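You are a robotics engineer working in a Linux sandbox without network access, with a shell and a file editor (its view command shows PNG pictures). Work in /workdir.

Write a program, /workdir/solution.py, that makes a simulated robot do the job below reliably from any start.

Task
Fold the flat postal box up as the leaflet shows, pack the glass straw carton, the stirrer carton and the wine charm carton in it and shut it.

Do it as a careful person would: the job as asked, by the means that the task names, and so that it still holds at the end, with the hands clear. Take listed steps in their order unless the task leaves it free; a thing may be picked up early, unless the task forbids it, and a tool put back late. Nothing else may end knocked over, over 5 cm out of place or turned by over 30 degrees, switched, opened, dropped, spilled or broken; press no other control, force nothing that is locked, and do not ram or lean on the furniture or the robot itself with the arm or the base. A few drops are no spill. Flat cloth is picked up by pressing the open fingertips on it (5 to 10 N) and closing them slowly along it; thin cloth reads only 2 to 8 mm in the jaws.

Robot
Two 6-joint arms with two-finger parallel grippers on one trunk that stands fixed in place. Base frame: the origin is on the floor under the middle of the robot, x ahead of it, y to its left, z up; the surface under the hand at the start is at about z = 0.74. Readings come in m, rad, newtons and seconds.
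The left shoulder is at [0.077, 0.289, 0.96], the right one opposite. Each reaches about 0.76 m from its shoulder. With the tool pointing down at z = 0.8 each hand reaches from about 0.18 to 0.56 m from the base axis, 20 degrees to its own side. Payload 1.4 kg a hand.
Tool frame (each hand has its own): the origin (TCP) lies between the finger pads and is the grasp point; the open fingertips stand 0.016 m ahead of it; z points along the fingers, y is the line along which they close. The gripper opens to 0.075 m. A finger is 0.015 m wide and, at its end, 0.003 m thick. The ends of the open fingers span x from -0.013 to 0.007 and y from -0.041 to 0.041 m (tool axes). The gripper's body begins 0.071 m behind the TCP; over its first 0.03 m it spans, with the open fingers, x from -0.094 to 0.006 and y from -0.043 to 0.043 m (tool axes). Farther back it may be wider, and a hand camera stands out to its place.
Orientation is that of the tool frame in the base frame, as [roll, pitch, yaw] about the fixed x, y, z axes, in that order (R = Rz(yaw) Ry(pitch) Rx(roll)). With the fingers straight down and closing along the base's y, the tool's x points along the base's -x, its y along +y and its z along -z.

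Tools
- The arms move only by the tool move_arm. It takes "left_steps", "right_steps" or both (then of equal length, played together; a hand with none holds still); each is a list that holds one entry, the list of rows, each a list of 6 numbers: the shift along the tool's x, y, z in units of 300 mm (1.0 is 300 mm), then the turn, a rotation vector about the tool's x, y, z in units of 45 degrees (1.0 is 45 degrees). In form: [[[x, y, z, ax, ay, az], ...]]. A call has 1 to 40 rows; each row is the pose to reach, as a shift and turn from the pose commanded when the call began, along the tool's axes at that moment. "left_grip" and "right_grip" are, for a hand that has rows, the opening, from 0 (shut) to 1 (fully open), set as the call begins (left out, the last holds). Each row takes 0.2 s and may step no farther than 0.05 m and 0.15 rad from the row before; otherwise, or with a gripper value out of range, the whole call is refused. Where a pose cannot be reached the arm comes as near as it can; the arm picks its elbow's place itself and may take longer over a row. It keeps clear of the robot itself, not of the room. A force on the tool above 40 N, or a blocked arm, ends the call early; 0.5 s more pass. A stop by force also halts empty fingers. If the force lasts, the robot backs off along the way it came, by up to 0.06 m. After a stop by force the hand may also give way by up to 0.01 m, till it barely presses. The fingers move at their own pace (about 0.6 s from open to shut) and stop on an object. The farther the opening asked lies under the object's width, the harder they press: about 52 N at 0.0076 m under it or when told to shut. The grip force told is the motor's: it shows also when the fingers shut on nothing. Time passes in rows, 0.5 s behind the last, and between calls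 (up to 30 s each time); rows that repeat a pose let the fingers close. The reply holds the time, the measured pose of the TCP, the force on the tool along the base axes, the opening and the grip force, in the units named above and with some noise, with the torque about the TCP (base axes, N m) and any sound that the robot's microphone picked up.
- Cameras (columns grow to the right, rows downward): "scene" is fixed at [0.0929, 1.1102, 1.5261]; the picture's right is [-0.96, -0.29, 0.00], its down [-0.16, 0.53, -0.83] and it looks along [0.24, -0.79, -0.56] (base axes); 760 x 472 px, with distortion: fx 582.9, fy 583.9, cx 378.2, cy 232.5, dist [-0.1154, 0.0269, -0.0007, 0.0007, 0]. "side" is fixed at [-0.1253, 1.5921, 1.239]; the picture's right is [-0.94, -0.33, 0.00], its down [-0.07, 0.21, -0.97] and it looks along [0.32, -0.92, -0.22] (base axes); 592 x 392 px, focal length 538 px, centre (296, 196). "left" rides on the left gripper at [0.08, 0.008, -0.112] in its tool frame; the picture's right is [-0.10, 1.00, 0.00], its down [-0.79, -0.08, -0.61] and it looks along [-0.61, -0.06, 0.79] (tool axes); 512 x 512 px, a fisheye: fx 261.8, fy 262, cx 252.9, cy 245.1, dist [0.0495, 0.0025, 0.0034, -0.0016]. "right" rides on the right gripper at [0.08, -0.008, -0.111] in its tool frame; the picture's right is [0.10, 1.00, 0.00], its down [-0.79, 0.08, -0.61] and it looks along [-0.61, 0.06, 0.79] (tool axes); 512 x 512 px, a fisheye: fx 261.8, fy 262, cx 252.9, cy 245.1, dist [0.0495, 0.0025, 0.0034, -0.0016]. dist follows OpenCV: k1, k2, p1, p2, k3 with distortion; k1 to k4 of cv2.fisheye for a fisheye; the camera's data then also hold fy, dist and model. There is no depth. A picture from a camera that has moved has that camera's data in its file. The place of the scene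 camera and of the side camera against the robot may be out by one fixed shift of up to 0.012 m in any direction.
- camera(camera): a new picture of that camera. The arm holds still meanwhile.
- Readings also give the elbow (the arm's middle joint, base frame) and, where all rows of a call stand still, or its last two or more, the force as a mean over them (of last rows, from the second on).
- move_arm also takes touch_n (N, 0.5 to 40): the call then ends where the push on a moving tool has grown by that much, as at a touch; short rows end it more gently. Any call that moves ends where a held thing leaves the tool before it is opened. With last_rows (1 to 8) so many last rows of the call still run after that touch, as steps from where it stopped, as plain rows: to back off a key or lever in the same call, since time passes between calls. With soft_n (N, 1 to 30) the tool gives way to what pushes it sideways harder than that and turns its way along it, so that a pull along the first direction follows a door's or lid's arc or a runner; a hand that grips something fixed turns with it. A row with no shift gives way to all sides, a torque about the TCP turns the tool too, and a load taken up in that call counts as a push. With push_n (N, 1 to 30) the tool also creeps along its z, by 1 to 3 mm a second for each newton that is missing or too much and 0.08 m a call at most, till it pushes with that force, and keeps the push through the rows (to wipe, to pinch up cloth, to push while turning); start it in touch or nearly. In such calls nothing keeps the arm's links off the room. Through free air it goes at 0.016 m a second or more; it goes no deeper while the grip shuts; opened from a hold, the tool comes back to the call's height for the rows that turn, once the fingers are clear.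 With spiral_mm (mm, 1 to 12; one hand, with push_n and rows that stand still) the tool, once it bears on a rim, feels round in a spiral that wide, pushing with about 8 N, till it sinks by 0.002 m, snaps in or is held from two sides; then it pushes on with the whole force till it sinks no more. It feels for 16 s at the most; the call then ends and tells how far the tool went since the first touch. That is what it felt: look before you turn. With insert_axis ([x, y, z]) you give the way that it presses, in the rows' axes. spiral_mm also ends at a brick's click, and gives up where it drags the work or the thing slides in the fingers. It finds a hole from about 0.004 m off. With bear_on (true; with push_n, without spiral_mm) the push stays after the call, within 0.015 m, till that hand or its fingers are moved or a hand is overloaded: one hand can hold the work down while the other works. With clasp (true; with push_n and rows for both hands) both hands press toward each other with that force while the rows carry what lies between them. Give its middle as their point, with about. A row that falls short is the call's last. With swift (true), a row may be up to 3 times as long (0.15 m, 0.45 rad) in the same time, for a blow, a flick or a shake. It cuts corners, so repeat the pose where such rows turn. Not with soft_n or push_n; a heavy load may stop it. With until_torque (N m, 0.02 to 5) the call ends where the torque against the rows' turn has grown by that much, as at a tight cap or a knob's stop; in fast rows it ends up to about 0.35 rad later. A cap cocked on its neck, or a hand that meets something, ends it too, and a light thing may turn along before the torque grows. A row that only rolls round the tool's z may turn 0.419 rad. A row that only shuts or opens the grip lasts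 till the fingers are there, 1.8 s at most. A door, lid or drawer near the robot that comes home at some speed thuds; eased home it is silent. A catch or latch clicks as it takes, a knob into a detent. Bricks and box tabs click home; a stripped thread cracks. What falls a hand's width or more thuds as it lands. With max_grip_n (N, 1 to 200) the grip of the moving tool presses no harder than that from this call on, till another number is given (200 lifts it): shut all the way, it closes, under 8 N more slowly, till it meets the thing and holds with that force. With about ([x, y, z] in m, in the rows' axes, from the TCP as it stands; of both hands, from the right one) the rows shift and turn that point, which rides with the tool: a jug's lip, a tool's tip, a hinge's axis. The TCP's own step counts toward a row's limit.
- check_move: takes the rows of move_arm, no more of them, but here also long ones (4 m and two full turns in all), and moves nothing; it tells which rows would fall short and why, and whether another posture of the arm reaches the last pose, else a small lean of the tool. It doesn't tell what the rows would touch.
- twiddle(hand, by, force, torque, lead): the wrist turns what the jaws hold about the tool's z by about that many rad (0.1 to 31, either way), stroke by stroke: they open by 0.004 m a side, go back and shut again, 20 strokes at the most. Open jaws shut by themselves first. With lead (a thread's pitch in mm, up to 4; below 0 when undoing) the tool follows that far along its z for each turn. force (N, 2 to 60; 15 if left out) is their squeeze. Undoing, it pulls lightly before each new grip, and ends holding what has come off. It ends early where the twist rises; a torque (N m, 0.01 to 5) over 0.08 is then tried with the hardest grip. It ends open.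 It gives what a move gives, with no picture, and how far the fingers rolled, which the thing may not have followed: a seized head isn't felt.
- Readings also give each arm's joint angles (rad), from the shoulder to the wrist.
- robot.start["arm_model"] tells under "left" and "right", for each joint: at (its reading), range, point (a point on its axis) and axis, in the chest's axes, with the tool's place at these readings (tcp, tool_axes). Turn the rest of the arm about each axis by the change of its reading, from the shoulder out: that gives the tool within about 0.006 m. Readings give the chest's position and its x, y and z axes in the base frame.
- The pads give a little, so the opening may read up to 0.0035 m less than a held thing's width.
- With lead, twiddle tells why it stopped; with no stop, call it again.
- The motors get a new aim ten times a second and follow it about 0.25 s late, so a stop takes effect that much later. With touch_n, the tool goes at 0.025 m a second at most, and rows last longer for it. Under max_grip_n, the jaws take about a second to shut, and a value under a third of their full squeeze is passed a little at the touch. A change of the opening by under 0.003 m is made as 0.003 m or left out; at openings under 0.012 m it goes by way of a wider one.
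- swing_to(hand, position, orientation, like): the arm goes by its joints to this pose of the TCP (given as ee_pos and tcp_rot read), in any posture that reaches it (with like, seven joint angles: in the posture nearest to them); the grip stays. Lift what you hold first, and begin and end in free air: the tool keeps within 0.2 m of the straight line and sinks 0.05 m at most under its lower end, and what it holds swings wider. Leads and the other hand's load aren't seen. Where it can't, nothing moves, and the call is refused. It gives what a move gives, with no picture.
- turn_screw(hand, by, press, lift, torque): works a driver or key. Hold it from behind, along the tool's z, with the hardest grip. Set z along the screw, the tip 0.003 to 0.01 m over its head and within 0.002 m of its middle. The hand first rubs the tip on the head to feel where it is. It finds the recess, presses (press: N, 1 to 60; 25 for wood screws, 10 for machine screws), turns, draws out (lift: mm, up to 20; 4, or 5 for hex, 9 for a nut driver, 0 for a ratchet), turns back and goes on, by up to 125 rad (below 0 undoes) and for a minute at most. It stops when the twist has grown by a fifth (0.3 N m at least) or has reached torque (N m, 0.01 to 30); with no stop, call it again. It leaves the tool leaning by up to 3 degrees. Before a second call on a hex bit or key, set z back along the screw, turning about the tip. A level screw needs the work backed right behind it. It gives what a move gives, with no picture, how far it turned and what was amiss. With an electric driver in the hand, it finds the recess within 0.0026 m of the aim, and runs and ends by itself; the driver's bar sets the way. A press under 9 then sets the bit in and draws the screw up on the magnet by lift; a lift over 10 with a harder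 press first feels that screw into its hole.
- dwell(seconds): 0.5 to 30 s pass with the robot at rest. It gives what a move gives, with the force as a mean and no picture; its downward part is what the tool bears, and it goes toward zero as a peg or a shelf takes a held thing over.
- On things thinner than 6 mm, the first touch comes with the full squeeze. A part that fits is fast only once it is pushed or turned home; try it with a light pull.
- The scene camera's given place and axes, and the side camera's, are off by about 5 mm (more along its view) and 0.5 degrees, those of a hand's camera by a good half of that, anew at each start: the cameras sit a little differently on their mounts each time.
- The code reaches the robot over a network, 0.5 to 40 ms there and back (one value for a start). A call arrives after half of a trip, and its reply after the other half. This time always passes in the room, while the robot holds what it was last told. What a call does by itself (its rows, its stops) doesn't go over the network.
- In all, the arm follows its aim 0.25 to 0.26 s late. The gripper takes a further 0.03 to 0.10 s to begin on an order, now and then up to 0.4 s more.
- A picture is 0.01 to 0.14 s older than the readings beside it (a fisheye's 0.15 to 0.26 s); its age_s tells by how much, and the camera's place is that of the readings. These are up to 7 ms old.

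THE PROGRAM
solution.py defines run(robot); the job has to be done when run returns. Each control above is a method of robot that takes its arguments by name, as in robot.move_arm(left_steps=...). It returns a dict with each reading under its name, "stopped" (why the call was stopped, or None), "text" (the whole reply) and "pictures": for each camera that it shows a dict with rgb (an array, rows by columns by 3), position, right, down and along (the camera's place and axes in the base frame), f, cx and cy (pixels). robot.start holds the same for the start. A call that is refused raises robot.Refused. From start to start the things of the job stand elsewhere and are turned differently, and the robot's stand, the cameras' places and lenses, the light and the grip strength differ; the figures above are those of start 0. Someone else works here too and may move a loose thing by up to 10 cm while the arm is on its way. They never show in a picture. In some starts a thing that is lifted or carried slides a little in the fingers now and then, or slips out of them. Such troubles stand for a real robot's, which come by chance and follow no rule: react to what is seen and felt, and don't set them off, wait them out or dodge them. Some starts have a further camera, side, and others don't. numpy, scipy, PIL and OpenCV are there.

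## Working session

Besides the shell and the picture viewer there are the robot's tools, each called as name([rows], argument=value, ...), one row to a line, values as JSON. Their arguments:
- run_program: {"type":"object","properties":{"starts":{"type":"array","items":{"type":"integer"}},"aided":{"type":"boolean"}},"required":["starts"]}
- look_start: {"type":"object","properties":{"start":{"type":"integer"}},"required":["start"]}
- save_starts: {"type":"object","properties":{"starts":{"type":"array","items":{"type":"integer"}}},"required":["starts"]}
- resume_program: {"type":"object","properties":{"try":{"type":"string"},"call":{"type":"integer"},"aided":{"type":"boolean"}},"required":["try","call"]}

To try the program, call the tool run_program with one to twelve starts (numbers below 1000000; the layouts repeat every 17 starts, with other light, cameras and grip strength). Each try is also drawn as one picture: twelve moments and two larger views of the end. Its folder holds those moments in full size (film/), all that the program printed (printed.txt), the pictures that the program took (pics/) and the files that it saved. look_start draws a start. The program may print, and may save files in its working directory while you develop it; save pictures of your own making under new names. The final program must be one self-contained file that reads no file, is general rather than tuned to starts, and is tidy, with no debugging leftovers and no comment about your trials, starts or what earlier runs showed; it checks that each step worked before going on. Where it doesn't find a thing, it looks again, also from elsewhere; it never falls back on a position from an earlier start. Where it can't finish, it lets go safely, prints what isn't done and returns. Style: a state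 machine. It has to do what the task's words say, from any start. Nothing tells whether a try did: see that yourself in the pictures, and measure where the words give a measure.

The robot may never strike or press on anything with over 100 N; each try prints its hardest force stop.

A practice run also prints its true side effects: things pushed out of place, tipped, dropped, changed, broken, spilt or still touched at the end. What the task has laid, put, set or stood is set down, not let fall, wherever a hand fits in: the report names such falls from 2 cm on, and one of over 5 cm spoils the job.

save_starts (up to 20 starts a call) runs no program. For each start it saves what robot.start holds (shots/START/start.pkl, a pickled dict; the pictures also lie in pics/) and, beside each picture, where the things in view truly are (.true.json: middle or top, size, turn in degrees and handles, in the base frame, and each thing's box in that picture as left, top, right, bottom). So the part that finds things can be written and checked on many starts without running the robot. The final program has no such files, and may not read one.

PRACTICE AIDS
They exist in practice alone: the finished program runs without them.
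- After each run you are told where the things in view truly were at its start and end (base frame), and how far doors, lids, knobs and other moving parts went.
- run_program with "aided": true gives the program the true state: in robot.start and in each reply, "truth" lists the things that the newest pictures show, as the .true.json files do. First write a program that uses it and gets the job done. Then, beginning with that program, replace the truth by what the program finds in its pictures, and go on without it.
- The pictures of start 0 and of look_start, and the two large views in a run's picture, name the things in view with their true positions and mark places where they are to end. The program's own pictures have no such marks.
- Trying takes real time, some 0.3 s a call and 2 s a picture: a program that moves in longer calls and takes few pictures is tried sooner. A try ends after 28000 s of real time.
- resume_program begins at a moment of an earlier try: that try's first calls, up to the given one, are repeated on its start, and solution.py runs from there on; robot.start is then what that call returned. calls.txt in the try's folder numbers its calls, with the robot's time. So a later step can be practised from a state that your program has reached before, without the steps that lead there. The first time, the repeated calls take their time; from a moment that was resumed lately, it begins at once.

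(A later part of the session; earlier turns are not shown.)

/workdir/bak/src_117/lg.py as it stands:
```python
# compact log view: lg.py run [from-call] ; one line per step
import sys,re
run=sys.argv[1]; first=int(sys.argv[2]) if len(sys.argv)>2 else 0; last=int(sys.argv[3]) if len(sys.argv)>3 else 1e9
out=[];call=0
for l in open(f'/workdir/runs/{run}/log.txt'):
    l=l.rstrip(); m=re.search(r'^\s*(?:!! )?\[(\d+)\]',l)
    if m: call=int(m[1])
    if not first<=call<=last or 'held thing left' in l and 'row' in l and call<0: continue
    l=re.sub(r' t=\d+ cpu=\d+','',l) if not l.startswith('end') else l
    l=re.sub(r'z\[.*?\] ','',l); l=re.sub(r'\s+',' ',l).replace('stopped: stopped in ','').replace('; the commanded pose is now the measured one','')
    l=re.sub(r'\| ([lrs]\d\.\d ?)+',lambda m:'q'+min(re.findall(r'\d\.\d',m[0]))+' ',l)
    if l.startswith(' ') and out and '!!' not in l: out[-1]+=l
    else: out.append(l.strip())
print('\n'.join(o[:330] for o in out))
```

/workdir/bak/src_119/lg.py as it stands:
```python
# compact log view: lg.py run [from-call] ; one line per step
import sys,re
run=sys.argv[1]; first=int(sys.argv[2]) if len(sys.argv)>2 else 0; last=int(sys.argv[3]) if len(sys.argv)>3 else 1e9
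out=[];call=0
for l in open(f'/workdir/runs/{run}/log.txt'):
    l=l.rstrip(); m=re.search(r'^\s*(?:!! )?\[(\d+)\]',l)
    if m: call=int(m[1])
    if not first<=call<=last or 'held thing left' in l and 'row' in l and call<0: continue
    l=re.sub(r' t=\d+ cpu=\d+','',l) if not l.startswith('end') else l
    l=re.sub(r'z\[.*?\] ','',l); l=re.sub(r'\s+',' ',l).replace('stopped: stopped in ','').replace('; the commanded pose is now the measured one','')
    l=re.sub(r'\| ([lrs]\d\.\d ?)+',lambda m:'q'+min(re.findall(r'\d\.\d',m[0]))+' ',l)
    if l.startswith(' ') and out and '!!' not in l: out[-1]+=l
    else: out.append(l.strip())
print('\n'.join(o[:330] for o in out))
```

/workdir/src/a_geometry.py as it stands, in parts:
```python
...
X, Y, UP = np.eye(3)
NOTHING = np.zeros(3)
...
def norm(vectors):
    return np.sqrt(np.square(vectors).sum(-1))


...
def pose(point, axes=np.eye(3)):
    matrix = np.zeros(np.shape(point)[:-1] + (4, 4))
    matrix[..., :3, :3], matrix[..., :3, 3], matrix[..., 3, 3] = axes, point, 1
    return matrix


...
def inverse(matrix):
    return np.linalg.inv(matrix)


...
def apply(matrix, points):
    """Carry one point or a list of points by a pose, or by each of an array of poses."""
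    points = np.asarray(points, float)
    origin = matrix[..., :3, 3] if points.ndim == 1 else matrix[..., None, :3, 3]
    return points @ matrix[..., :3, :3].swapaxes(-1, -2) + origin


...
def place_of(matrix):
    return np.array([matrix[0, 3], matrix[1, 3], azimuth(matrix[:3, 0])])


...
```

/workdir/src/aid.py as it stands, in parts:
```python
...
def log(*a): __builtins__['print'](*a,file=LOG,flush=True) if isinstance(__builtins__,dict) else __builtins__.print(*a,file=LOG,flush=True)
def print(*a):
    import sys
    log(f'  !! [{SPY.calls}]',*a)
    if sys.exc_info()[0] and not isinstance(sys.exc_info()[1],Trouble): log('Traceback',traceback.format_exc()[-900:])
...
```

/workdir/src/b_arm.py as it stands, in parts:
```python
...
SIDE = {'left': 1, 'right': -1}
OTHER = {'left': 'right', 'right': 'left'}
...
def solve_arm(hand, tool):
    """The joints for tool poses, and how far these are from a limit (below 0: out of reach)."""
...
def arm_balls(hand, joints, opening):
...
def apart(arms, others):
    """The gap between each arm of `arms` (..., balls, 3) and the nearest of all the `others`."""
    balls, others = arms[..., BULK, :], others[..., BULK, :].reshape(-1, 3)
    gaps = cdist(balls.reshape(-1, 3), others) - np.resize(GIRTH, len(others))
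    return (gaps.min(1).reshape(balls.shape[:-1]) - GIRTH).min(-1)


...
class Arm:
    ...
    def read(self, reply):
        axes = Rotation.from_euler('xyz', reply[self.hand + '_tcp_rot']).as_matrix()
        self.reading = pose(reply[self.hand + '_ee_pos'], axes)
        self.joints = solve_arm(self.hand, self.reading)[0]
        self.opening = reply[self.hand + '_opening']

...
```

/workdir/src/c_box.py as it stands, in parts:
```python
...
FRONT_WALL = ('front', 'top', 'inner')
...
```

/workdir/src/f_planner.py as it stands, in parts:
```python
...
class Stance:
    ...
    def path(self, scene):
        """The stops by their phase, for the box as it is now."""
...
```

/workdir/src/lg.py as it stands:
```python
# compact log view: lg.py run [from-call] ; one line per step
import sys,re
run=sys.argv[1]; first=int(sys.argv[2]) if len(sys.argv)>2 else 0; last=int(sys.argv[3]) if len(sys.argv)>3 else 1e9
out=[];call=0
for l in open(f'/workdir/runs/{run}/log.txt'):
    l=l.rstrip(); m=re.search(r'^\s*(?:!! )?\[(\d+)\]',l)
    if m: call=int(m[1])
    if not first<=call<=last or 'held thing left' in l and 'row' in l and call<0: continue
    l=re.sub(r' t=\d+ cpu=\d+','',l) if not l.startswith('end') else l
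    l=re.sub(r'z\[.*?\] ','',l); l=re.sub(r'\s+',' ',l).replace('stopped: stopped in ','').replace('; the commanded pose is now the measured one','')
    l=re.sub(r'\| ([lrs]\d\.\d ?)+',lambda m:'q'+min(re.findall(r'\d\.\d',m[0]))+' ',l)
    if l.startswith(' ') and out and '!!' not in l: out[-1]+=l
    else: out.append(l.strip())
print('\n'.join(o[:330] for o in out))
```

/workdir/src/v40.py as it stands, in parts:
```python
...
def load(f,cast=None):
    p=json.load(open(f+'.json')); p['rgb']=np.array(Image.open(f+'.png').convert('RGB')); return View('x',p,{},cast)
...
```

```bash
cd /workdir/src; python3 lg.py 126_start411 440 600; echo; python3 tr.py 126_start411 520 556; echo; python3 lg.py 126_start413 480 560 | head -20; python3 tr.py 126_start413 515 548
```

```text
[467] rolling the front wall
[467] sliding the box -> ^92 | side_r 90/90 q0.9 err -6 -7 -0.7
[484] sliding the box -> ^88 | side_l 86/86 q0.9 err -6 -8 -0.6
[500] sliding the box -> ^86 | side_l 86/86 q0.9 err -6 -8 -0.6 [545] row 3 (left hand): the held thing left the tool [547] row 3 (left hand): the held thing left the tool [548] row 3 (right hand): the arm was blocked (hand on something outside); the commanded pose is now the
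!! [548] In state fold_front: stopped in row 3 (right hand): the arm was blocked (hand on something outside). [557] view 85 left does not fit [560] search True r0.8 l0.9 s0.8 r0.6 err -6 -7 -0.1 [563] view 88 left does not fit [566] search True s0.9 r0.6 err -6 -8 -0.1
[566] rolling the front wall
[566] sliding the box plan 0.4 l at [ 0.35 0.19 -150.33] -> ^92 | side_l 88/88 front 114/52 top 1/56 inner 1/20 q0.5 err -6 -10 -0.5
[585] sliding the box -> ^88 | side_l 86/88 front 112/52 top 1/56 inner 1/20 q0.5 err -6 -10 -0.6

521 mo 17 0 0 box(-9.6,-4.2,0.5) | l [-121.6 -165.9 290. ] e[ 1.3 -3. 2. ] F[0. 0. 0.] o74.9 | r [30. 0. 1.] e[ 2.6 -3.4 0.6] F[ 0. 0. -15.] o0.0 
522 mo 17 0 0 box(-9.6,-4.2,0.5) | l [-121.6 -165.9 290. ] e[nan nan nan] F[0. 0. 0.] o0.0 
523 mo 17 0 0 box(-9.6,-4.2,0.5) | l [-197.4 -37.6 81.7] e[ 0.1 0.2 -1.2] F[0. 0. 0.] o0.0 
524 dw 17 0 0 box(-9.6,-4.2,0.5) 
526 mo 17 0 0 box(-9.5,-4.0,0.4) | l [-197.2 -37.6 32.4] e[-1.3 -1.1 0.1] F[0. 0. 0.] o0.0 
527 mo 21 1 0 box(-9.5,-4.0,0.4) | l [-182.8 -37.6 32.4] e[ 3.5 -2.8 -3.5] F[ 3.8 -0. -1.2] o0.0 
528 mo 32 5 4 box(-9.5,-4.0,0.4) | l [-173.4 -37.6 54.4] e[nan nan nan] F[ 3.7 -0. 1.2] o0.0 
529 mo 41 7 7 box(-9.5,-4.0,0.4) | l [-160. -37.6 73.1] e[nan nan nan] F[ 2.6 -0. 1.8] o16.0 
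530 mo 50 8 8 box(-9.5,-4.0,0.4) | l [-143.4 -37.6 88.9] e[nan nan nan] F[2.9 0. 1.5] o34.7 
531 mo 62 8 7 box(-9.5,-4.0,0.4) | l [-122.2 -30.9 89.2] e[nan nan nan] F[ 3.1 -0. 0.9] o50.3 
532 mo 74 7 6 box(-9.5,-4.0,0.4) | l [-104.5 -30.9 97. ] e[nan nan nan] F[3.2 0. 0.4] o65.1 
533 mo 86 7 6 box(-9.5,-4.0,0.4) | l [-88.3 -25. 98.4] e[10. -1.4 -0.7] F[ 3.2 -0. -0.3] o65.5 
534 mo 91 11 9 box(-9.5,-4.0,0.4) | l [-66.3 -25. 98.1] e[-0.2 -0.9 -1.2] F[ 3. -0. -1.2] o65.1 
535 mo 91 33 13 box(-9.5,-4.0,0.4) | l [-52.6 -25. 92.5] e[ 3.8 -0.8 -5.3] F[ 5. -0. -4.2] o65.1 
536 mo 91 31 11 box(-9.5,-4.0,0.4) | l [-55.2 -24.1 96.4] e[ 4.7 -2.4 -6.8] F[ 5. -0. -4.2] o65.1 
537 mo 91 46 12 box(-9.5,-4.0,0.4) | l [-44.4 -23.4 87.4] e[ 2.5 -3.4 -6.7] F[ 3.3 0. -5.6] o65.5 
538 mo 91 61 12 box(-9.3,-4.1,0.6) | l [-36. -22.2 76. ] e[nan nan nan] F[ 1.4 -0. -6.4] o65.5 
539 mo 91 79 12 box(-9.3,-4.1,0.6) | l [-30.3 -21.2 63.9] e[-5.6 -5.2 -6.6] F[-0.5 0. -6.5] o59.7 
540 mo 91 81 12 box(-9.3,-4.1,0.6) | l [-26.6 -20.3 64.1] e[-8.8 -5.8 -8.2] F[-0.5 0. -6.5] o59.7 
541 mo 91 82 11 box(-9.3,-4.1,0.6) | l [-23.3 -19.5 65.2] e[nan nan nan] F[-0.5 0. -6.5] o59.7 
542 mo 91 88 12 box(-9.3,-4.1,0.6) | l [-31.1 -19.2 56.3] e[nan nan nan] F[ 1. -0. -6.2] o51.5 
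543 mo 91 96 14 box(-9.2,-3.9,0.7) | l [-33.1 -19.4 43. ] e[ 2.7 -5.2 -0. ] F[ 3.4 0. -5.4] o47.6 
544 mo 91 98 20 box(-9.2,-3.9,0.7) | l [-33.1 -19.5 38.7] e[nan nan nan] F[ 3.4 0. -5.4] o46.4 
545 mo 90 98 27 box(-11.4,-3.3,0.4) | l [-35.6 -19.7 26.4] e[-3.4 -4. 6.2] F[ 4.3 -0. -4.5] o42.1 
546 mo 91 98 31 box(-10.8,-3.5,0.6) 
547 mo 90 98 41 box(-13.4,-2.4,0.3) | l [-38.1 -21.1 12.7] e[-5.1 0.5 8.1] F[ 3.9 0. -4. ] o39.4 
548 mo 90 98 43 box(-15.6,-0.9,0.3) | l [-38.1 -21.1 12.7] e[nan nan nan] F[ 3.9 0. -4. ] o39.8 
549 mo 90 98 43 box(-11.8,-3.1,0.5) | l [-63.5 -20. 20.5] e[ 3.9 -2. -2.2] F[0. 0. 0.] o39.8 | r [21.2 -3.5 5.8] e[ 2.7 1.5 -1.2] F[0. 0. 0.] o0.0 
550 mo 74 57 20 box(-9.2,-3.9,0.3) | l [-63.5 -20. 20.5] e[ 3.9 -1.5 -1.9] F[0. 0. 0.] o61.6 
551 mo 52 56 20 box(-9.4,-4.5,0.5) | l [-63. -40.2 103. ] e[ 5.7 -1.5 -1.3] F[0. 0. 0.] o61.6 
552 mo 52 56 20 box(-9.4,-4.5,0.5) | r [24.5 -2.5 6.3] e[ 3.5 -0.7 -3.4] F[0. 0. 0.] o0.0 
553 mo 52 56 20 box(-9.4,-4.5,0.5) | r [34.6 6.7 91.9] e[ 7.9 3.3 -11.4] F[0. 0. 0.] o0.0 
554 mo 52 56 20 box(-9.4,-4.5,0.5) | l [-148.6 -55.8 88.7] e[ 4.3 -1.4 -2.9] F[0. 0. 0.] o74.5 
555 sw 52 56 20 box(-9.4,-4.5,0.5) 
556 dw 52 56 20 box(-9.4,-4.5,0.5) 

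[481] bending front plan 2.0 l at [ 0.41 0.17 81.08] -> ^37 | front 16/18 q0.8 err 4 4 0.5
[499] rolling the front wall [539] row 2 (right hand): the held thing left the tool [542] left hand out of reach: row 8 (row 8: the arm would meet the other arm; short by 0.008 m and 0.0 rad) [543] left hand out of reach: row 1 (row 1: the arm would meet the other arm; short by 0.01 m and 0.035 rad) [544] left hand out of reach:
!! [544] In state fold_front: an arm fell short of its way. [545] left hand out of reach: row 1 (row 1: the arm would meet the other arm; short by 0.007 m and 0.0 rad) [546] left hand out of reach: row 1 (row 1: the arm would meet the other arm; short by 0.024 m and 0.017 rad)
!! [546] In state recover: an arm fell short of its way. [547] left hand out of reach: row 1 (row 1: the arm would meet the other arm; short by 0.009 m and 0.017 rad) [548] left hand out of reach: row 1 (row 1: the arm would meet the other arm; short by 0.023 m and 0.017 rad)
!! [548] In state recover: an arm fell short of its way. [549] left hand out of reach: row 1 (row 1: the arm would meet the other arm; short by 0.009 m and 0.017 rad) [550] left hand out of reach: row 1 (row 1: the arm would meet the other arm; short by 0.022 m and 0.017 rad)
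!! [550] In state recover: an arm fell short of its way. [551] left hand out of reach: row 1 (row 1: the arm would meet the other arm; short by 0.01 m and 0.017 rad) [552] left hand out of reach: row 1 (row 1: the arm would meet the other arm; short by 0.023 m and 0.017 rad)
!! [552] In state recover: an arm fell short of its way. [553] left hand out of reach: row 1 (row 1: the arm would meet the other arm; short by 0.009 m and 0.017 rad) [554] left hand out of reach: row 1 (row 1: the arm would meet the other arm; short by 0.023 m and 0.017 rad)
!! [554] In state recover: an arm fell short of its way. [555] left hand out of reach: row 1 (row 1: the arm would meet the other arm; short by 0.009 m and 0.017 rad) [556] left hand out of reach: row 1 (row 1: the arm would meet the other arm; short by 0.023 m and 0.017 rad)
!! [556] In state recover: an arm fell short of its way. [557] left hand out of reach: row 1 (row 1: the arm would meet the other arm; short by 0.01 m and 0.017 rad) [558] left hand out of reach: row 1 (row 1: the arm would meet the other arm; short by 0.023 m and 0.017 rad)
!! [558] In state recover: an arm fell short of its way. [559] left hand out of reach: row 1 (row 1: the arm would meet the other arm; short by 0.009 m and 0.017 rad) [560] left hand out of reach: row 1 (row 1: the arm would meet the other arm; short by 0.023 m and 0.017 rad)
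!! [560] In state recover: an arm fell short of its way.
515 mo 85 7 7 box(-3.0,3.2,-0.1) | l [55. 0.3 1. ] e[1.2 2.3 3.1] F[ 0. 0. -15.] o0.0 | r [-88.3 0. 98.4] e[ 8.3 -0.7 7.3] F[ 3.2 -0. -0.3] o66.3 
516 mo 91 12 10 box(-3.0,3.2,-0.1) | r [-66.3 -0. 98.1] e[ 2.9 -1. 5.3] F[ 3. -0. -1.2] o66.3 
517 mo 91 32 13 box(-3.0,3.2,-0.1) | r [-52.6 -0. 92.5] e[ 7.4 2.6 -0.3] F[ 5. -0. -4.2] o66.3 
518 mo 91 32 12 box(-3.0,3.2,-0.1) | r [-56.7 0.3 92.2] e[10.2 1.7 1.4] F[ 5. -0. -4.2] o66.3 
519 mo 91 31 12 box(-3.0,3.2,-0.1) | r [-61. -1.2 91.4] e[12.6 -0.1 4.5] F[ 5. -0. -4.2] o66.3 
520 mo 91 44 13 box(-3.0,3.2,-0.1) | r [-52.4 -2.3 79.2] e[11.2 0.9 7. ] F[ 3.3 -0. -5.6] o66.6 
521 mo 91 48 13 box(-3.0,3.2,-0.1) | r [-52. -1.3 75.9] e[13.3 -0.2 7.9] F[ 3.3 -0. -5.6] o66.6 
522 mo 88 74 12 box(-3.0,3.2,-0.1) | r [-45.7 -0.2 62.8] e[ 9.6 -1.6 2.3] F[ 1.4 -0. -6.4] o66.6 
523 mo 86 77 12 box(-3.0,3.2,-0.1) | r [-43.9 1.1 65.6] e[ 6.4 -2.3 -1.4] F[ 1.4 -0. -6.4] o66.6 
524 mo 84 79 11 box(-3.0,3.2,-0.1) | r [-41.2 1.9 69.2] e[ 2.5 -3.3 -3.8] F[ 1.4 -0. -6.4] o66.6 
525 mo 84 79 10 box(-3.0,3.2,-0.1) | r [-37.6 2.9 72.4] e[nan nan nan] F[ 1.4 -0. -6.4] o66.6 
526 mo 81 93 12 box(-3.0,3.2,-0.1) | r [-30.9 3.4 62.9] e[-9.8 -4.4 -7. ] F[-0.5 0. -6.5] o60.6 
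527 mo 85 93 12 box(-3.0,3.2,-0.1) | r [-23.9 4.1 64. ] e[-13.3 -4.6 -11.5] F[-0.5 0. -6.5] o60.6 
528 mo 85 94 11 box(-3.0,3.2,-0.1) | r [-19.2 4.5 67.5] e[-17.7 -4.8 -14.4] F[-0.5 0. -6.5] o60.6 
529 mo 85 94 11 box(-3.0,3.2,-0.1) | r [-14.8 4.7 70.6] e[-21.5 -4.5 -18. ] F[-0.5 0. -6.5] o60.3 
530 mo 86 94 11 box(-3.0,3.2,-0.1) | r [-10.8 4.6 74. ] e[nan nan nan] F[-0.5 0. -6.5] o60.6 
531 mo 86 95 8 box(-3.0,3.2,-0.1) | r [-31.1 4.4 67. ] e[ -3.5 -0.5 -13.6] F[ 1. -0. -6.2] o51.6 
532 mo 86 94 10 box(-3.0,3.2,-0.1) | r [-31.1 2.9 62.8] e[nan nan nan] F[ 1. -0. -6.2] o51.6 
533 mo 91 95 10 box(-3.0,3.2,-0.1) | r [-33.1 1. 48.6] e[ 0.7 2.6 -1.1] F[ 3.4 -0. -5.4] o47.7 
534 mo 91 96 12 box(-3.0,3.2,-0.1) | r [-33.1 -0.3 40.8] e[1.8 5. 4.1] F[ 3.4 -0. -5.4] o47.4 
535 mo 91 97 16 box(-3.0,3.2,-0.1) | r [-33.1 -2.6 34.9] e[nan nan nan] F[ 3.4 -0. -5.4] o47.7 
536 mo 91 98 24 box(-3.0,3.2,-0.1) | r [-35.6 -4.5 19.7] e[ 1.1 8. 14.6] F[ 4.3 -0. -4.5] o43.5 
537 mo 91 99 29 box(-3.0,3.2,-0.1) | r [-35.6 -5.8 12.8] e[ 1.8 9.9 17.2] F[ 4.3 -0. -4.5] o43.2 
538 mo 91 99 36 box(-3.0,3.2,-0.1) | r [-35.6 -7.6 9. ] e[nan nan nan] F[ 4.3 -0. -4.5] o43.2 
539 mo 90 98 46 box(-6.2,3.7,-0.1) | r [-38.1 -7.5 -0.7] e[-5.8 4.3 15.7] F[ 3.9 -0. -4. ] o38.7 
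540 mo 90 98 46 box(-5.3,3.6,0.1) | r [-38.1 -7.5 -0.7] e[nan nan nan] F[ 3.9 -0. -4. ] o39.3 
541 mo 90 98 47 box(-5.3,3.6,0.1) | r [-78.1 -0. 7. ] e[-3.5 -2.7 3.3] F[ 0. 0. -3.] o39.0 
542 mo 90 98 47 box(-5.3,3.6,0.1) | l [55. 0.3 21. ] e[ -2.9 4.1 -13.8] F[0. 0. 0.] o0.0 
543 mo 90 98 47 box(-5.3,3.6,0.1) | l [206.2 78.2 290. ] e[-143.7 -84.9 -266.5] F[0. 0. 0.] o0.0 | r [-78.1 -0. 7. ] e[-3.7 -2.4 2.8] F[ 0. 0. -3.] o38.7 
544 mo 90 98 47 box(-5.3,3.6,0.1) 
545 mo 90 98 47 box(-5.3,3.6,0.1) | l [62.8 -7.5 26. ] e[ 0. -0.2 -2. ] F[0. 0. 0.] o0.0 | r [-62.1 -2.2 8.9] e[-0. 0.1 -0. ] F[0. 0. 0.] o38.7 
546 mo 90 98 47 box(-5.3,3.6,0.1) | l [ 84.4 -6.7 107.6] e[-19.4 -1.1 -83.6] F[0. 0. 0.] o0.0 
547 mo 90 98 47 box(-5.3,3.6,0.1) | l [62.9 -7.8 26.1] e[ 0. -0.1 -2. ] F[0. 0. 0.] o0.0 
548 mo 90 98 47 box(-5.3,3.6,0.1) | l [ 84.6 -6.9 107.7] e[-19.5 -1. -83.6] F[0. 0. 0.] o0.0 
```

```bash
cd /workdir/src; cat t43.py ld.py; ls ../runs | grep -E '^1(1[6-9]|2[0-9])' | tr '\n' ' '; ls ../runs/126_start413 ../runs/126_start413/film; cat odd.py
```

```text
exec(open('/workdir/src/ld.py').read())
R=pickle.load(open(f'/workdir/runs/{sys.argv[1]}/rec.pkl','rb'))
for k in R:
    if k['call'] in map(int,sys.argv[2:]):
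        T={h:pose(k['r'][h+'_ee_pos'],Rotation.from_euler('xyz',k['r'][h+'_tcp_rot']).as_matrix()) for h in SIDE}
        J={h:solve_arm(h,T[h])[0] for h in SIDE}; B={h:arm_balls(h,J[h],0.02) for h in SIDE}
        g=BARE_ROOM.gaps(B['right'])-RADII; L=links_at('right',J['right'])
        print(k['call'],'J',J['right'],'read',np.round(k['r']['right_joint angles'],2),'\n  elbow',L.elbow,k['r']['right_elbow'],'wrist',L.wrist,'centre',L.centre,'tcp',T['right'][:3,3],'x',T['right'][:3,0],'z',T['right'][:3,2])
        print('  body gap',g.min().round(3),g.argmin(),len(g),B['right'][g.argmin()],'apart',apart(B['right'],B['left']).round(3),'F',k['r']['right_contact_force'])
# offline: load the whole dev solution and revive a snapshot
import pickle,sys,time,os,glob
os.chdir('/tmp')
for _f in 'a_geometry b_arm c_box d1_camera d2_edges d3_tracker d_room d4_scene e_motion f_planner g_steps e2_eyes h_job truth'.split(): exec(open(f'/workdir/src/{_f}.py').read())
np.set_printoptions(precision=3,suppress=True,linewidth=200)
_t=open('/workdir/src/aid.py').read(); exec(_t[_t.index('def revive'):_t.index('def spy_on')])
class Dummy:
    def __init__(s,run): s.start=pickle.load(open('/workdir/shots/0/start.pkl','rb'))
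def snaps(run): return pickle.load(open(f'/workdir/runs/{run}/snaps.pkl','rb'))
def job_at(run,call):
    job=Job(Dummy(run)); k=snaps(run)[call]
    old=vars(revive(k['scene'])); job.scene.arms.update(old.pop('arms')); t=old.pop('tracker'); vars(job.scene).update(old)
    job.tracker.belief=Belief(*t['belief']); job.tracker.usual_quality.update(t['usual']); job.snap=k
    return job
def room_picture(scene,T=None,k=5):
    h=scene.room.heights; im=cv2.applyColorMap(np.uint8(np.clip(h/0.2,0,1)**0.5*255),cv2.COLORMAP_VIRIDIS)
    im=cv2.resize(im[::-1,::-1],None,fx=k,fy=k,interpolation=cv2.INTER_NEAREST)
    px=lambda p:tuple(np.int32([(170-(p[1]+0.8)/CELL)*k,(110-(p[0]+0.1)/CELL)*k]))
    for p,M in zip(PANELS.values(),scene.panels):
        Q=apply(M,np.c_[p.outline,np.zeros(len(p.outline))]); cv2.polylines(im,[np.array([px(q) for q in Q])],True,(255,255,255))
    cv2.line(im,px([np.polyval(scene.room.edge,-0.7),-0.7]),px([np.polyval(scene.room.edge,0.8),0.8]),(0,0,255))
    for n,t in (T or {}).items():
        if 'size' in t and 'yaw' in t and 'postal' not in n:
            c=np.array([[-1,-1,0],[1,-1,0],[1,1,0],[-1,1,0]])*np.array(t['size'])/2@about(UP,t['yaw']).T+t['centre']
            cv2.polylines(im,[np.array([px(q) for q in c])],True,(0,128,255))
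    return im
def grid(T,cols,name='a'):
    T=list(T)
    while len(T)%cols: T.append(T[0]*0)
    cv2.imwrite(f'/workdir/v/{name}.png',np.vstack([np.hstack(T[i:i+cols]) for i in range(0,len(T),cols)]))
116_start201 116_start202 116_start203 116_start204 116_start205 116_start206 117_start43 117_start44 117_start45 117_start46 118_start47 118_start48 118_start49 118_start50 118_start51 118_start52 118_start53 118_start54 119_start55 119_start56 119_start57 119_start59 119_start67 119_start71 119_start84 119_start88 124_start84 125_start329 125_start330 125_start339 125_start343 125_start350 125_start360 125_start364 125_start71 126_start408 126_start409 126_start410 126_start411 126_start412 126_start413 126_start414 126_start415 ../runs/126_start413:
calls.txt
events.pkl
film
film.png
log.txt
pics
printed.txt
rec.pkl
snaps.pkl
solution.py

../runs/126_start413/film:
00_0s.png
01_38s.png
02_79s.png
03_127s.png
04_187s.png
05_236s.png
06_332s.png
07_411s.png
08_569s.png
09_712s.png
10_932s.png
11_1009s.png
# odd.py run.. : only the unusual lines of the logs, and counts
import sys,re,glob,subprocess
for run in sys.argv[1:]:
  for d in sorted(glob.glob(f'/workdir/runs/{run}*')):
    name=d.split('/')[-1]
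    L=subprocess.run(['python3','/workdir/src/lg.py',name],capture_output=True,text=True).stdout.splitlines()
    cnt=lambda s:sum(s in l for l in L)
    print('##',name,'lifts',*[cnt('lifting '+n) for n in('side_l','side_r','wing_l','wing_r')],'folds',cnt('] folding'),'ears',cnt('bending ear'),'slides',cnt('sliding'),'roll',cnt('rolling'),cnt('clamping'),cnt('seating the'),'back',cnt('raising'),'flap',cnt('bending flap'),'shut',cnt('] shutting'),'|',L[-1][:24],re.findall(r'(?:back|lid|flap|wing_.)=\d+',L[-1]))
    for l in L[1:]:
        if re.search(r"!!|slipped|[a-z] False|does not show|reach|leant|Trace|Error",l.replace("box False","")): print('  ',l[:230])
```

```bash
cd /workdir/src; cat > t44b.py <<'E'
exec(open('/workdir/src/ld.py').read())
import re
for d in sorted(glob.glob('/workdir/runs/1[12]*')):
    if not os.path.exists(d+'/rec.pkl') or int(d.split('/')[-1][:3])<110: continue
    R=pickle.load(open(d+'/rec.pkl','rb'))
    txt=open(d+'/log.txt').read()
    for i,k in enumerate(R):
        for h in SIDE:
            w=k['ways'][h]; p=apply(inverse(k['box']),w['point'])
            if abs(p[0]+0.0781)<1e-4 and abs(p[2]-0.007)<1e-4 and norm(k['ways'][OTHER[h]]['force'])>5:
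                T={g:pose(k['r'][g+'_ee_pos'],Rotation.from_euler('xyz',k['r'][g+'_tcp_rot']).as_matrix()) for g in SIDE}
                B={g:arm_balls(g,solve_arm(g,T[g])[0],0.02) for g in SIDE}
                o=OTHER[h]; Rb=k['box'][:3,:3]
                def ap(shift): 
                    t=T[o].copy(); t[:3,3]+=shift; return apart(arm_balls(o,solve_arm(o,t)[0],0),B[h])*1e3
                ev=[int(m[1])-k['call'] for m in re.finditer(r'\[(\d+)\] stopped.*held thing',txt) if -12<int(m[1])-k['call']<1]
                ev2=[int(m[1])-k['call'] for m in re.finditer(r'\[(\d+)\].*other arm',txt) if -12<int(m[1])-k['call']<3]
                print(d.split('/')[-1],k['call'],h[0],'pl',np.round(place_of(k['box']),2),'ap %.0f up20 %.0f up60 %.0f back %.0f'%(ap(NOTHING),ap(UP*0.02),ap(UP*0.06),ap(-T[o][:3,2]*0.04)),'ang',*['%.0f'%k['angles'].get(n,-1) for n in FRONT_WALL],'hz',np.round(T[o][:3,2]@Rb,1),'hx %.0f'%(apply(inverse(k['box']),k['ways'][o]['point'])[0]*1e3),ev,ev2)
E
python3 t44b.py
```

```text
110_start19 504 r pl [ 0.41  0.18 92.65] ap 39 up20 34 up60 13 back 44 ang 90 98 47 hz [-0.6 -0.  -0.8] hx 54 [-3] []
110_start24 668 r pl [ 0.39  0.15 94.36] ap 39 up20 44 up60 40 back 56 ang 90 98 47 hz [-0.2 -0.2 -1. ] hx 55 [-2] []
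110_start27 537 r pl [  0.44   0.17 104.14] ap 41 up20 41 up60 24 back 55 ang 90 98 46 hz [-0.6 -0.  -0.8] hx 55 [-5, -3] []
110_start31 643 r pl [ 0.36  0.22 93.7 ] ap 32 up20 30 up60 9 back 41 ang 90 97 46 hz [-0.6 -0.  -0.8] hx 55 [-4] []
110_start32 536 r pl [  0.41   0.18 104.79] ap 47 up20 39 up60 26 back 56 ang 90 98 45 hz [-0.6 -0.  -0.8] hx 55 [-2] []
110_start33 458 r pl [  0.36   0.23 104.26] ap 29 up20 31 up60 13 back 47 ang 90 98 46 hz [-0.6 -0.  -0.8] hx 55 [-2] []
110_start34 542 r pl [ 0.41  0.18 81.79] ap 33 up20 20 up60 6 back 37 ang 90 98 45 hz [-0.6 -0.  -0.8] hx 55 [0] []
110_start34 543 r pl [ 0.41  0.18 81.79] ap 38 up20 25 up60 8 back 39 ang 90 98 45 hz [-0.6 -0.  -0.8] hx 55 [-1] []
111_start21 588 r pl [ 0.39  0.14 93.41] ap 47 up20 52 up60 45 back 64 ang 90 98 47 hz [-0.2 -0.2 -1. ] hx 55 [-5] []
111_start23 585 r pl [  0.44   0.2  104.93] ap 41 up20 42 up60 27 back 58 ang 90 98 46 hz [-0.6 -0.  -0.8] hx 55 [-2] []
111_start25 567 r pl [ 0.39  0.15 92.25] ap 36 up20 42 up60 39 back 56 ang 89 97 49 hz [-0.2 -0.2 -1. ] hx 55 [-7, -2] []
111_start26 577 r pl [ 0.41  0.18 81.85] ap 39 up20 31 up60 10 back 42 ang 90 98 46 hz [-0.6  0.  -0.8] hx 55 [-2] []
111_start27 556 r pl [  0.44   0.15 105.84] ap 42 up20 43 up60 27 back 57 ang 90 98 46 hz [-0.6 -0.  -0.8] hx 55 [-5, -3] []
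111_start28 535 r pl [ 0.41  0.18 96.09] ap 53 up20 42 up60 29 back 58 ang 90 98 46 hz [-0.6 -0.  -0.8] hx 54 [] []
111_start30 507 r pl [ 0.41  0.18 92.79] ap 42 up20 33 up60 15 back 46 ang 90 98 46 hz [-0.6  0.  -0.8] hx 54 [-2] []
111_start41 601 r pl [ 0.39  0.15 93.54] ap 41 up20 46 up60 36 back 55 ang 90 98 45 hz [-0.2 -0.2 -1. ] hx 55 [-6, -2, 0] []
111_start41 602 r pl [ 0.39  0.15 93.54] ap 41 up20 46 up60 39 back 57 ang 90 98 45 hz [-0.2 -0.2 -1. ] hx 55 [-7, -3, -1] []
115_start35 649 r pl [ 0.41  0.17 81.29] ap 36 up20 23 up60 6 back 37 ang 90 98 46 hz [-0.6  0.  -0.8] hx 55 [-2] []
115_start36 501 r pl [ 0.41  0.18 94.11] ap 38 up20 31 up60 12 back 42 ang 90 98 47 hz [-0.6 -0.  -0.8] hx 54 [-2] []
115_start37 521 r pl [  0.36   0.27 117.55] ap 32 up20 31 up60 26 back 55 ang 90 98 47 hz [-0.6 -0.  -0.8] hx 54 [-2] []
115_start38 540 r pl [ 0.39  0.15 94.17] ap 49 up20 54 up60 44 back 64 ang 90 97 46 hz [-0.2 -0.2 -0.9] hx 55 [-6, -3, 0] []
115_start38 541 r pl [ 0.39  0.15 94.17] ap 49 up20 53 up60 47 back 66 ang 90 97 46 hz [-0.2 -0.2 -1. ] hx 55 [-7, -4, -1] []
115_start39 499 r pl [ 0.41  0.17 81.77] ap 32 up20 18 up60 1 back 29 ang 90 98 46 hz [-0.5  0.  -0.8] hx 55 [-5, -4, -2] []
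115_start40 643 r pl [  0.44   0.2  104.58] ap 43 up20 44 up60 29 back 59 ang 90 98 47 hz [-0.6 -0.  -0.8] hx 55 [-2] []
115_start42 520 r pl [ 0.42  0.17 92.03] ap 41 up20 34 up60 17 back 50 ang 90 98 45 hz [-0.6  0.  -0.8] hx 55 [0] []
115_start42 521 r pl [ 0.42  0.17 92.03] ap 42 up20 37 up60 19 back 51 ang 90 98 45 hz [-0.6  0.  -0.8] hx 55 [-1] []
115_start58 627 r pl [ 0.39  0.15 94.03] ap 41 up20 45 up60 43 back 57 ang 90 98 47 hz [-0.2 -0.2 -1. ] hx 55 [-2] []
117_start43 626 r pl [ 0.41  0.17 81.95] ap 43 up20 29 up60 11 back 42 ang 90 98 47 hz [-0.6  0.  -0.8] hx 55 [-4, -2] []
117_start44 552 r pl [  0.44   0.17 106.32] ap 42 up20 43 up60 27 back 58 ang 90 98 47 hz [-0.6 -0.  -0.8] hx 55 [-2] []
117_start45 571 r pl [ 0.41  0.17 92.84] ap 48 up20 37 up60 27 back 55 ang 90 98 45 hz [-0.6 -0.  -0.8] hx 55 [0] []
117_start45 572 r pl [ 0.41  0.17 92.84] ap 51 up20 40 up60 27 back 56 ang 90 98 45 hz [-0.6 -0.  -0.8] hx 55 [-1] []
117_start46 528 r pl [ 0.39  0.15 93.58] ap 35 up20 41 up60 34 back 54 ang 90 98 46 hz [-0.2 -0.2 -1. ] hx 55 [-2] []
118_start47 497 r pl [ 0.39  0.15 93.64] ap 33 up20 38 up60 43 back 51 ang 90 98 45 hz [-0.2 -0.2 -1. ] hx 55 [-2] []
118_start48 637 r pl [  0.41   0.22 105.67] ap 33 up20 35 up60 23 back 54 ang 90 98 46 hz [-0.6 -0.  -0.8] hx 55 [-2] []
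118_start49 628 r pl [  0.41   0.17 105.16] ap 48 up20 40 up60 27 back 57 ang 90 98 47 hz [-0.6 -0.  -0.8] hx 55 [-3] []
118_start50 495 r pl [  0.36   0.22 105.11] ap 29 up20 31 up60 11 back 46 ang 90 98 45 hz [-0.6 -0.  -0.8] hx 55 [-2, 0] []
118_start50 496 r pl [  0.36   0.22 105.11] ap 29 up20 31 up60 13 back 46 ang 90 98 45 hz [-0.6 -0.  -0.8] hx 55 [-3, -1] []
118_start51 544 r pl [ 0.41  0.18 82.06] ap 34 up20 21 up60 5 back 36 ang 90 98 45 hz [-0.6 -0.1 -0.8] hx 54 [0] []
118_start51 545 r pl [ 0.41  0.18 82.06] ap 40 up20 26 up60 9 back 40 ang 90 98 45 hz [-0.6 -0.  -0.8] hx 54 [-1] []
118_start52 569 r pl [ 0.41  0.17 80.94] ap 40 up20 26 up60 9 back 40 ang 88 97 47 hz [-0.6  0.  -0.8] hx 55 [-2] []
118_start53 523 r pl [ 0.41  0.17 92.8 ] ap 37 up20 31 up60 10 back 41 ang 90 98 46 hz [-0.6 -0.  -0.8] hx 55 [-3] []
118_start54 502 l pl [   0.36    0.22 -133.86] ap 41 up20 34 up60 27 back 43 ang 90 98 46 hz [-0.4 -0.1 -0.9] hx 54 [] []
119_start55 562 r pl [ 0.39  0.17 91.88] ap 44 up20 32 up60 16 back 47 ang 90 98 46 hz [-0.6  0.  -0.8] hx 55 [-2] []
119_start56 547 r pl [ 0.44  0.17 81.39] ap 31 up20 17 up60 0 back 29 ang 90 98 46 hz [-0.5  0.  -0.8] hx 55 [-4] []
119_start57 561 r pl [  0.43   0.2  106.6 ] ap 44 up20 45 up60 32 back 62 ang 89 96 48 hz [-0.6 -0.  -0.8] hx 55 [-5, -4] []
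119_start59 564 r pl [ 0.41  0.17 80.82] ap 44 up20 33 up60 15 back 47 ang 90 98 44 hz [-0.6  0.  -0.8] hx 55 [-2] []
119_start67 519 r pl [ 0.33  0.2  69.81] ap 23 up20 24 up60 28 back 41 ang 90 98 46 hz [-0.2 -0.2 -0.9] hx 55 [-4] []
119_start84 490 r pl [  0.34   0.24 105.73] ap 27 up20 29 up60 9 back 43 ang 90 98 45 hz [-0.6 -0.  -0.8] hx 54 [0] []
119_start84 491 r pl [  0.34   0.24 105.73] ap 28 up20 31 up60 12 back 45 ang 90 98 45 hz [-0.6 -0.  -0.8] hx 54 [-1] []
119_start88 549 r pl [  0.36   0.27 117.95] ap 34 up20 34 up60 28 back 59 ang 90 98 45 hz [-0.6 -0.  -0.8] hx 55 [-4, 0] []
119_start88 550 r pl [  0.36   0.27 117.95] ap 36 up20 36 up60 30 back 60 ang 90 98 45 hz [-0.6 -0.  -0.8] hx 55 [-5, -1] []
124_start84 474 r pl [  0.3    0.12 119.1 ] ap 35 up20 38 up60 39 back 49 ang 90 81 98 hz [-0.2  0.2 -0.9] hx 54 [] []
125_start329 664 r pl [  0.44   0.2  104.49] ap 41 up20 42 up60 26 back 56 ang 90 98 47 hz [-0.6 -0.  -0.8] hx 55 [-2] []
125_start330 675 r pl [ 0.39  0.15 93.15] ap 39 up20 44 up60 38 back 56 ang 90 98 47 hz [-0.2 -0.2 -1. ] hx 55 [-2] []
125_start339 552 r pl [ 0.33  0.2  69.86] ap 22 up20 25 up60 25 back 44 ang 90 98 45 hz [-0.2 -0.2 -0.9] hx 55 [-6, -3, 0] []
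125_start339 553 r pl [ 0.33  0.2  69.86] ap 24 up20 26 up60 28 back 43 ang 90 98 45 hz [-0.2 -0.2 -0.9] hx 55 [-7, -4, -1] []
125_start343 584 r pl [  0.36   0.27 105.76] ap 35 up20 35 up60 21 back 54 ang 90 98 44 hz [-0.6  0.  -0.8] hx 56 [0] []
125_start343 585 r pl [  0.36   0.27 105.76] ap 35 up20 35 up60 19 back 52 ang 90 98 44 hz [-0.6  0.  -0.8] hx 56 [-1, 0] []
125_start343 586 r pl [  0.36   0.27 105.76] ap 35 up20 35 up60 21 back 52 ang 90 98 45 hz [-0.6  0.  -0.8] hx 56 [-2, -1] []
125_start350 543 r pl [ 0.44  0.17 94.22] ap 43 up20 36 up60 18 back 49 ang 90 98 47 hz [-0.6 -0.  -0.8] hx 55 [-2] []
125_start360 569 r pl [  0.36   0.27 117.94] ap 34 up20 33 up60 28 back 58 ang 90 98 46 hz [-0.6  0.  -0.8] hx 55 [-3] []
125_start364 540 r pl [ 0.39  0.15 92.42] ap 38 up20 43 up60 36 back 55 ang 90 98 46 hz [-0.2 -0.2 -1. ] hx 55 [-4] []
125_start71 538 l pl [   0.35    0.18 -148.47] ap 44 up20 41 up60 45 back 51 ang 90 98 46 hz [-0.2 -0.3 -0.9] hx 30 [-2] []
126_start408 498 r pl [ 0.39  0.15 92.97] ap 40 up20 45 up60 42 back 60 ang 90 98 46 hz [-0.2 -0.3 -0.9] hx 55 [-2] []
126_start409 619 r pl [ 0.4   0.18 83.12] ap 40 up20 26 up60 9 back 40 ang 90 98 46 hz [-0.6  0.  -0.8] hx 55 [-5, -2] []
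126_start410 501 r pl [ 0.41  0.18 92.86] ap 38 up20 28 up60 12 back 42 ang 90 98 45 hz [-0.6 -0.  -0.8] hx 54 [0] []
126_start410 502 r pl [ 0.41  0.18 92.86] ap 38 up20 31 up60 12 back 42 ang 90 98 45 hz [-0.6 -0.  -0.8] hx 54 [-1] []
126_start412 581 r pl [ 0.39  0.15 92.86] ap 48 up20 53 up60 44 back 64 ang 90 98 47 hz [-0.2 -0.2 -1. ] hx 55 [-2] []
126_start413 541 r pl [ 0.41  0.17 80.68] ap 29 up20 15 up60 -2 back 26 ang 90 98 47 hz [-0.5  0.  -0.8] hx 55 [-2] [1, 2]
126_start414 632 r pl [  0.44   0.2  104.87] ap 41 up20 42 up60 28 back 58 ang 90 98 47 hz [-0.6 -0.  -0.8] hx 55 [-2] []
126_start415 543 r pl [ 0.39  0.15 92.55] ap 40 up20 46 up60 36 back 55 ang 90 98 45 hz [-0.2 -0.2 -1. ] hx 55 [-6, -4, 0] []
126_start415 544 r pl [ 0.39  0.15 92.55] ap 41 up20 46 up60 40 back 58 ang 90 98 45 hz [-0.2 -0.2 -1. ] hx 55 [-7, -5, -1] []
```

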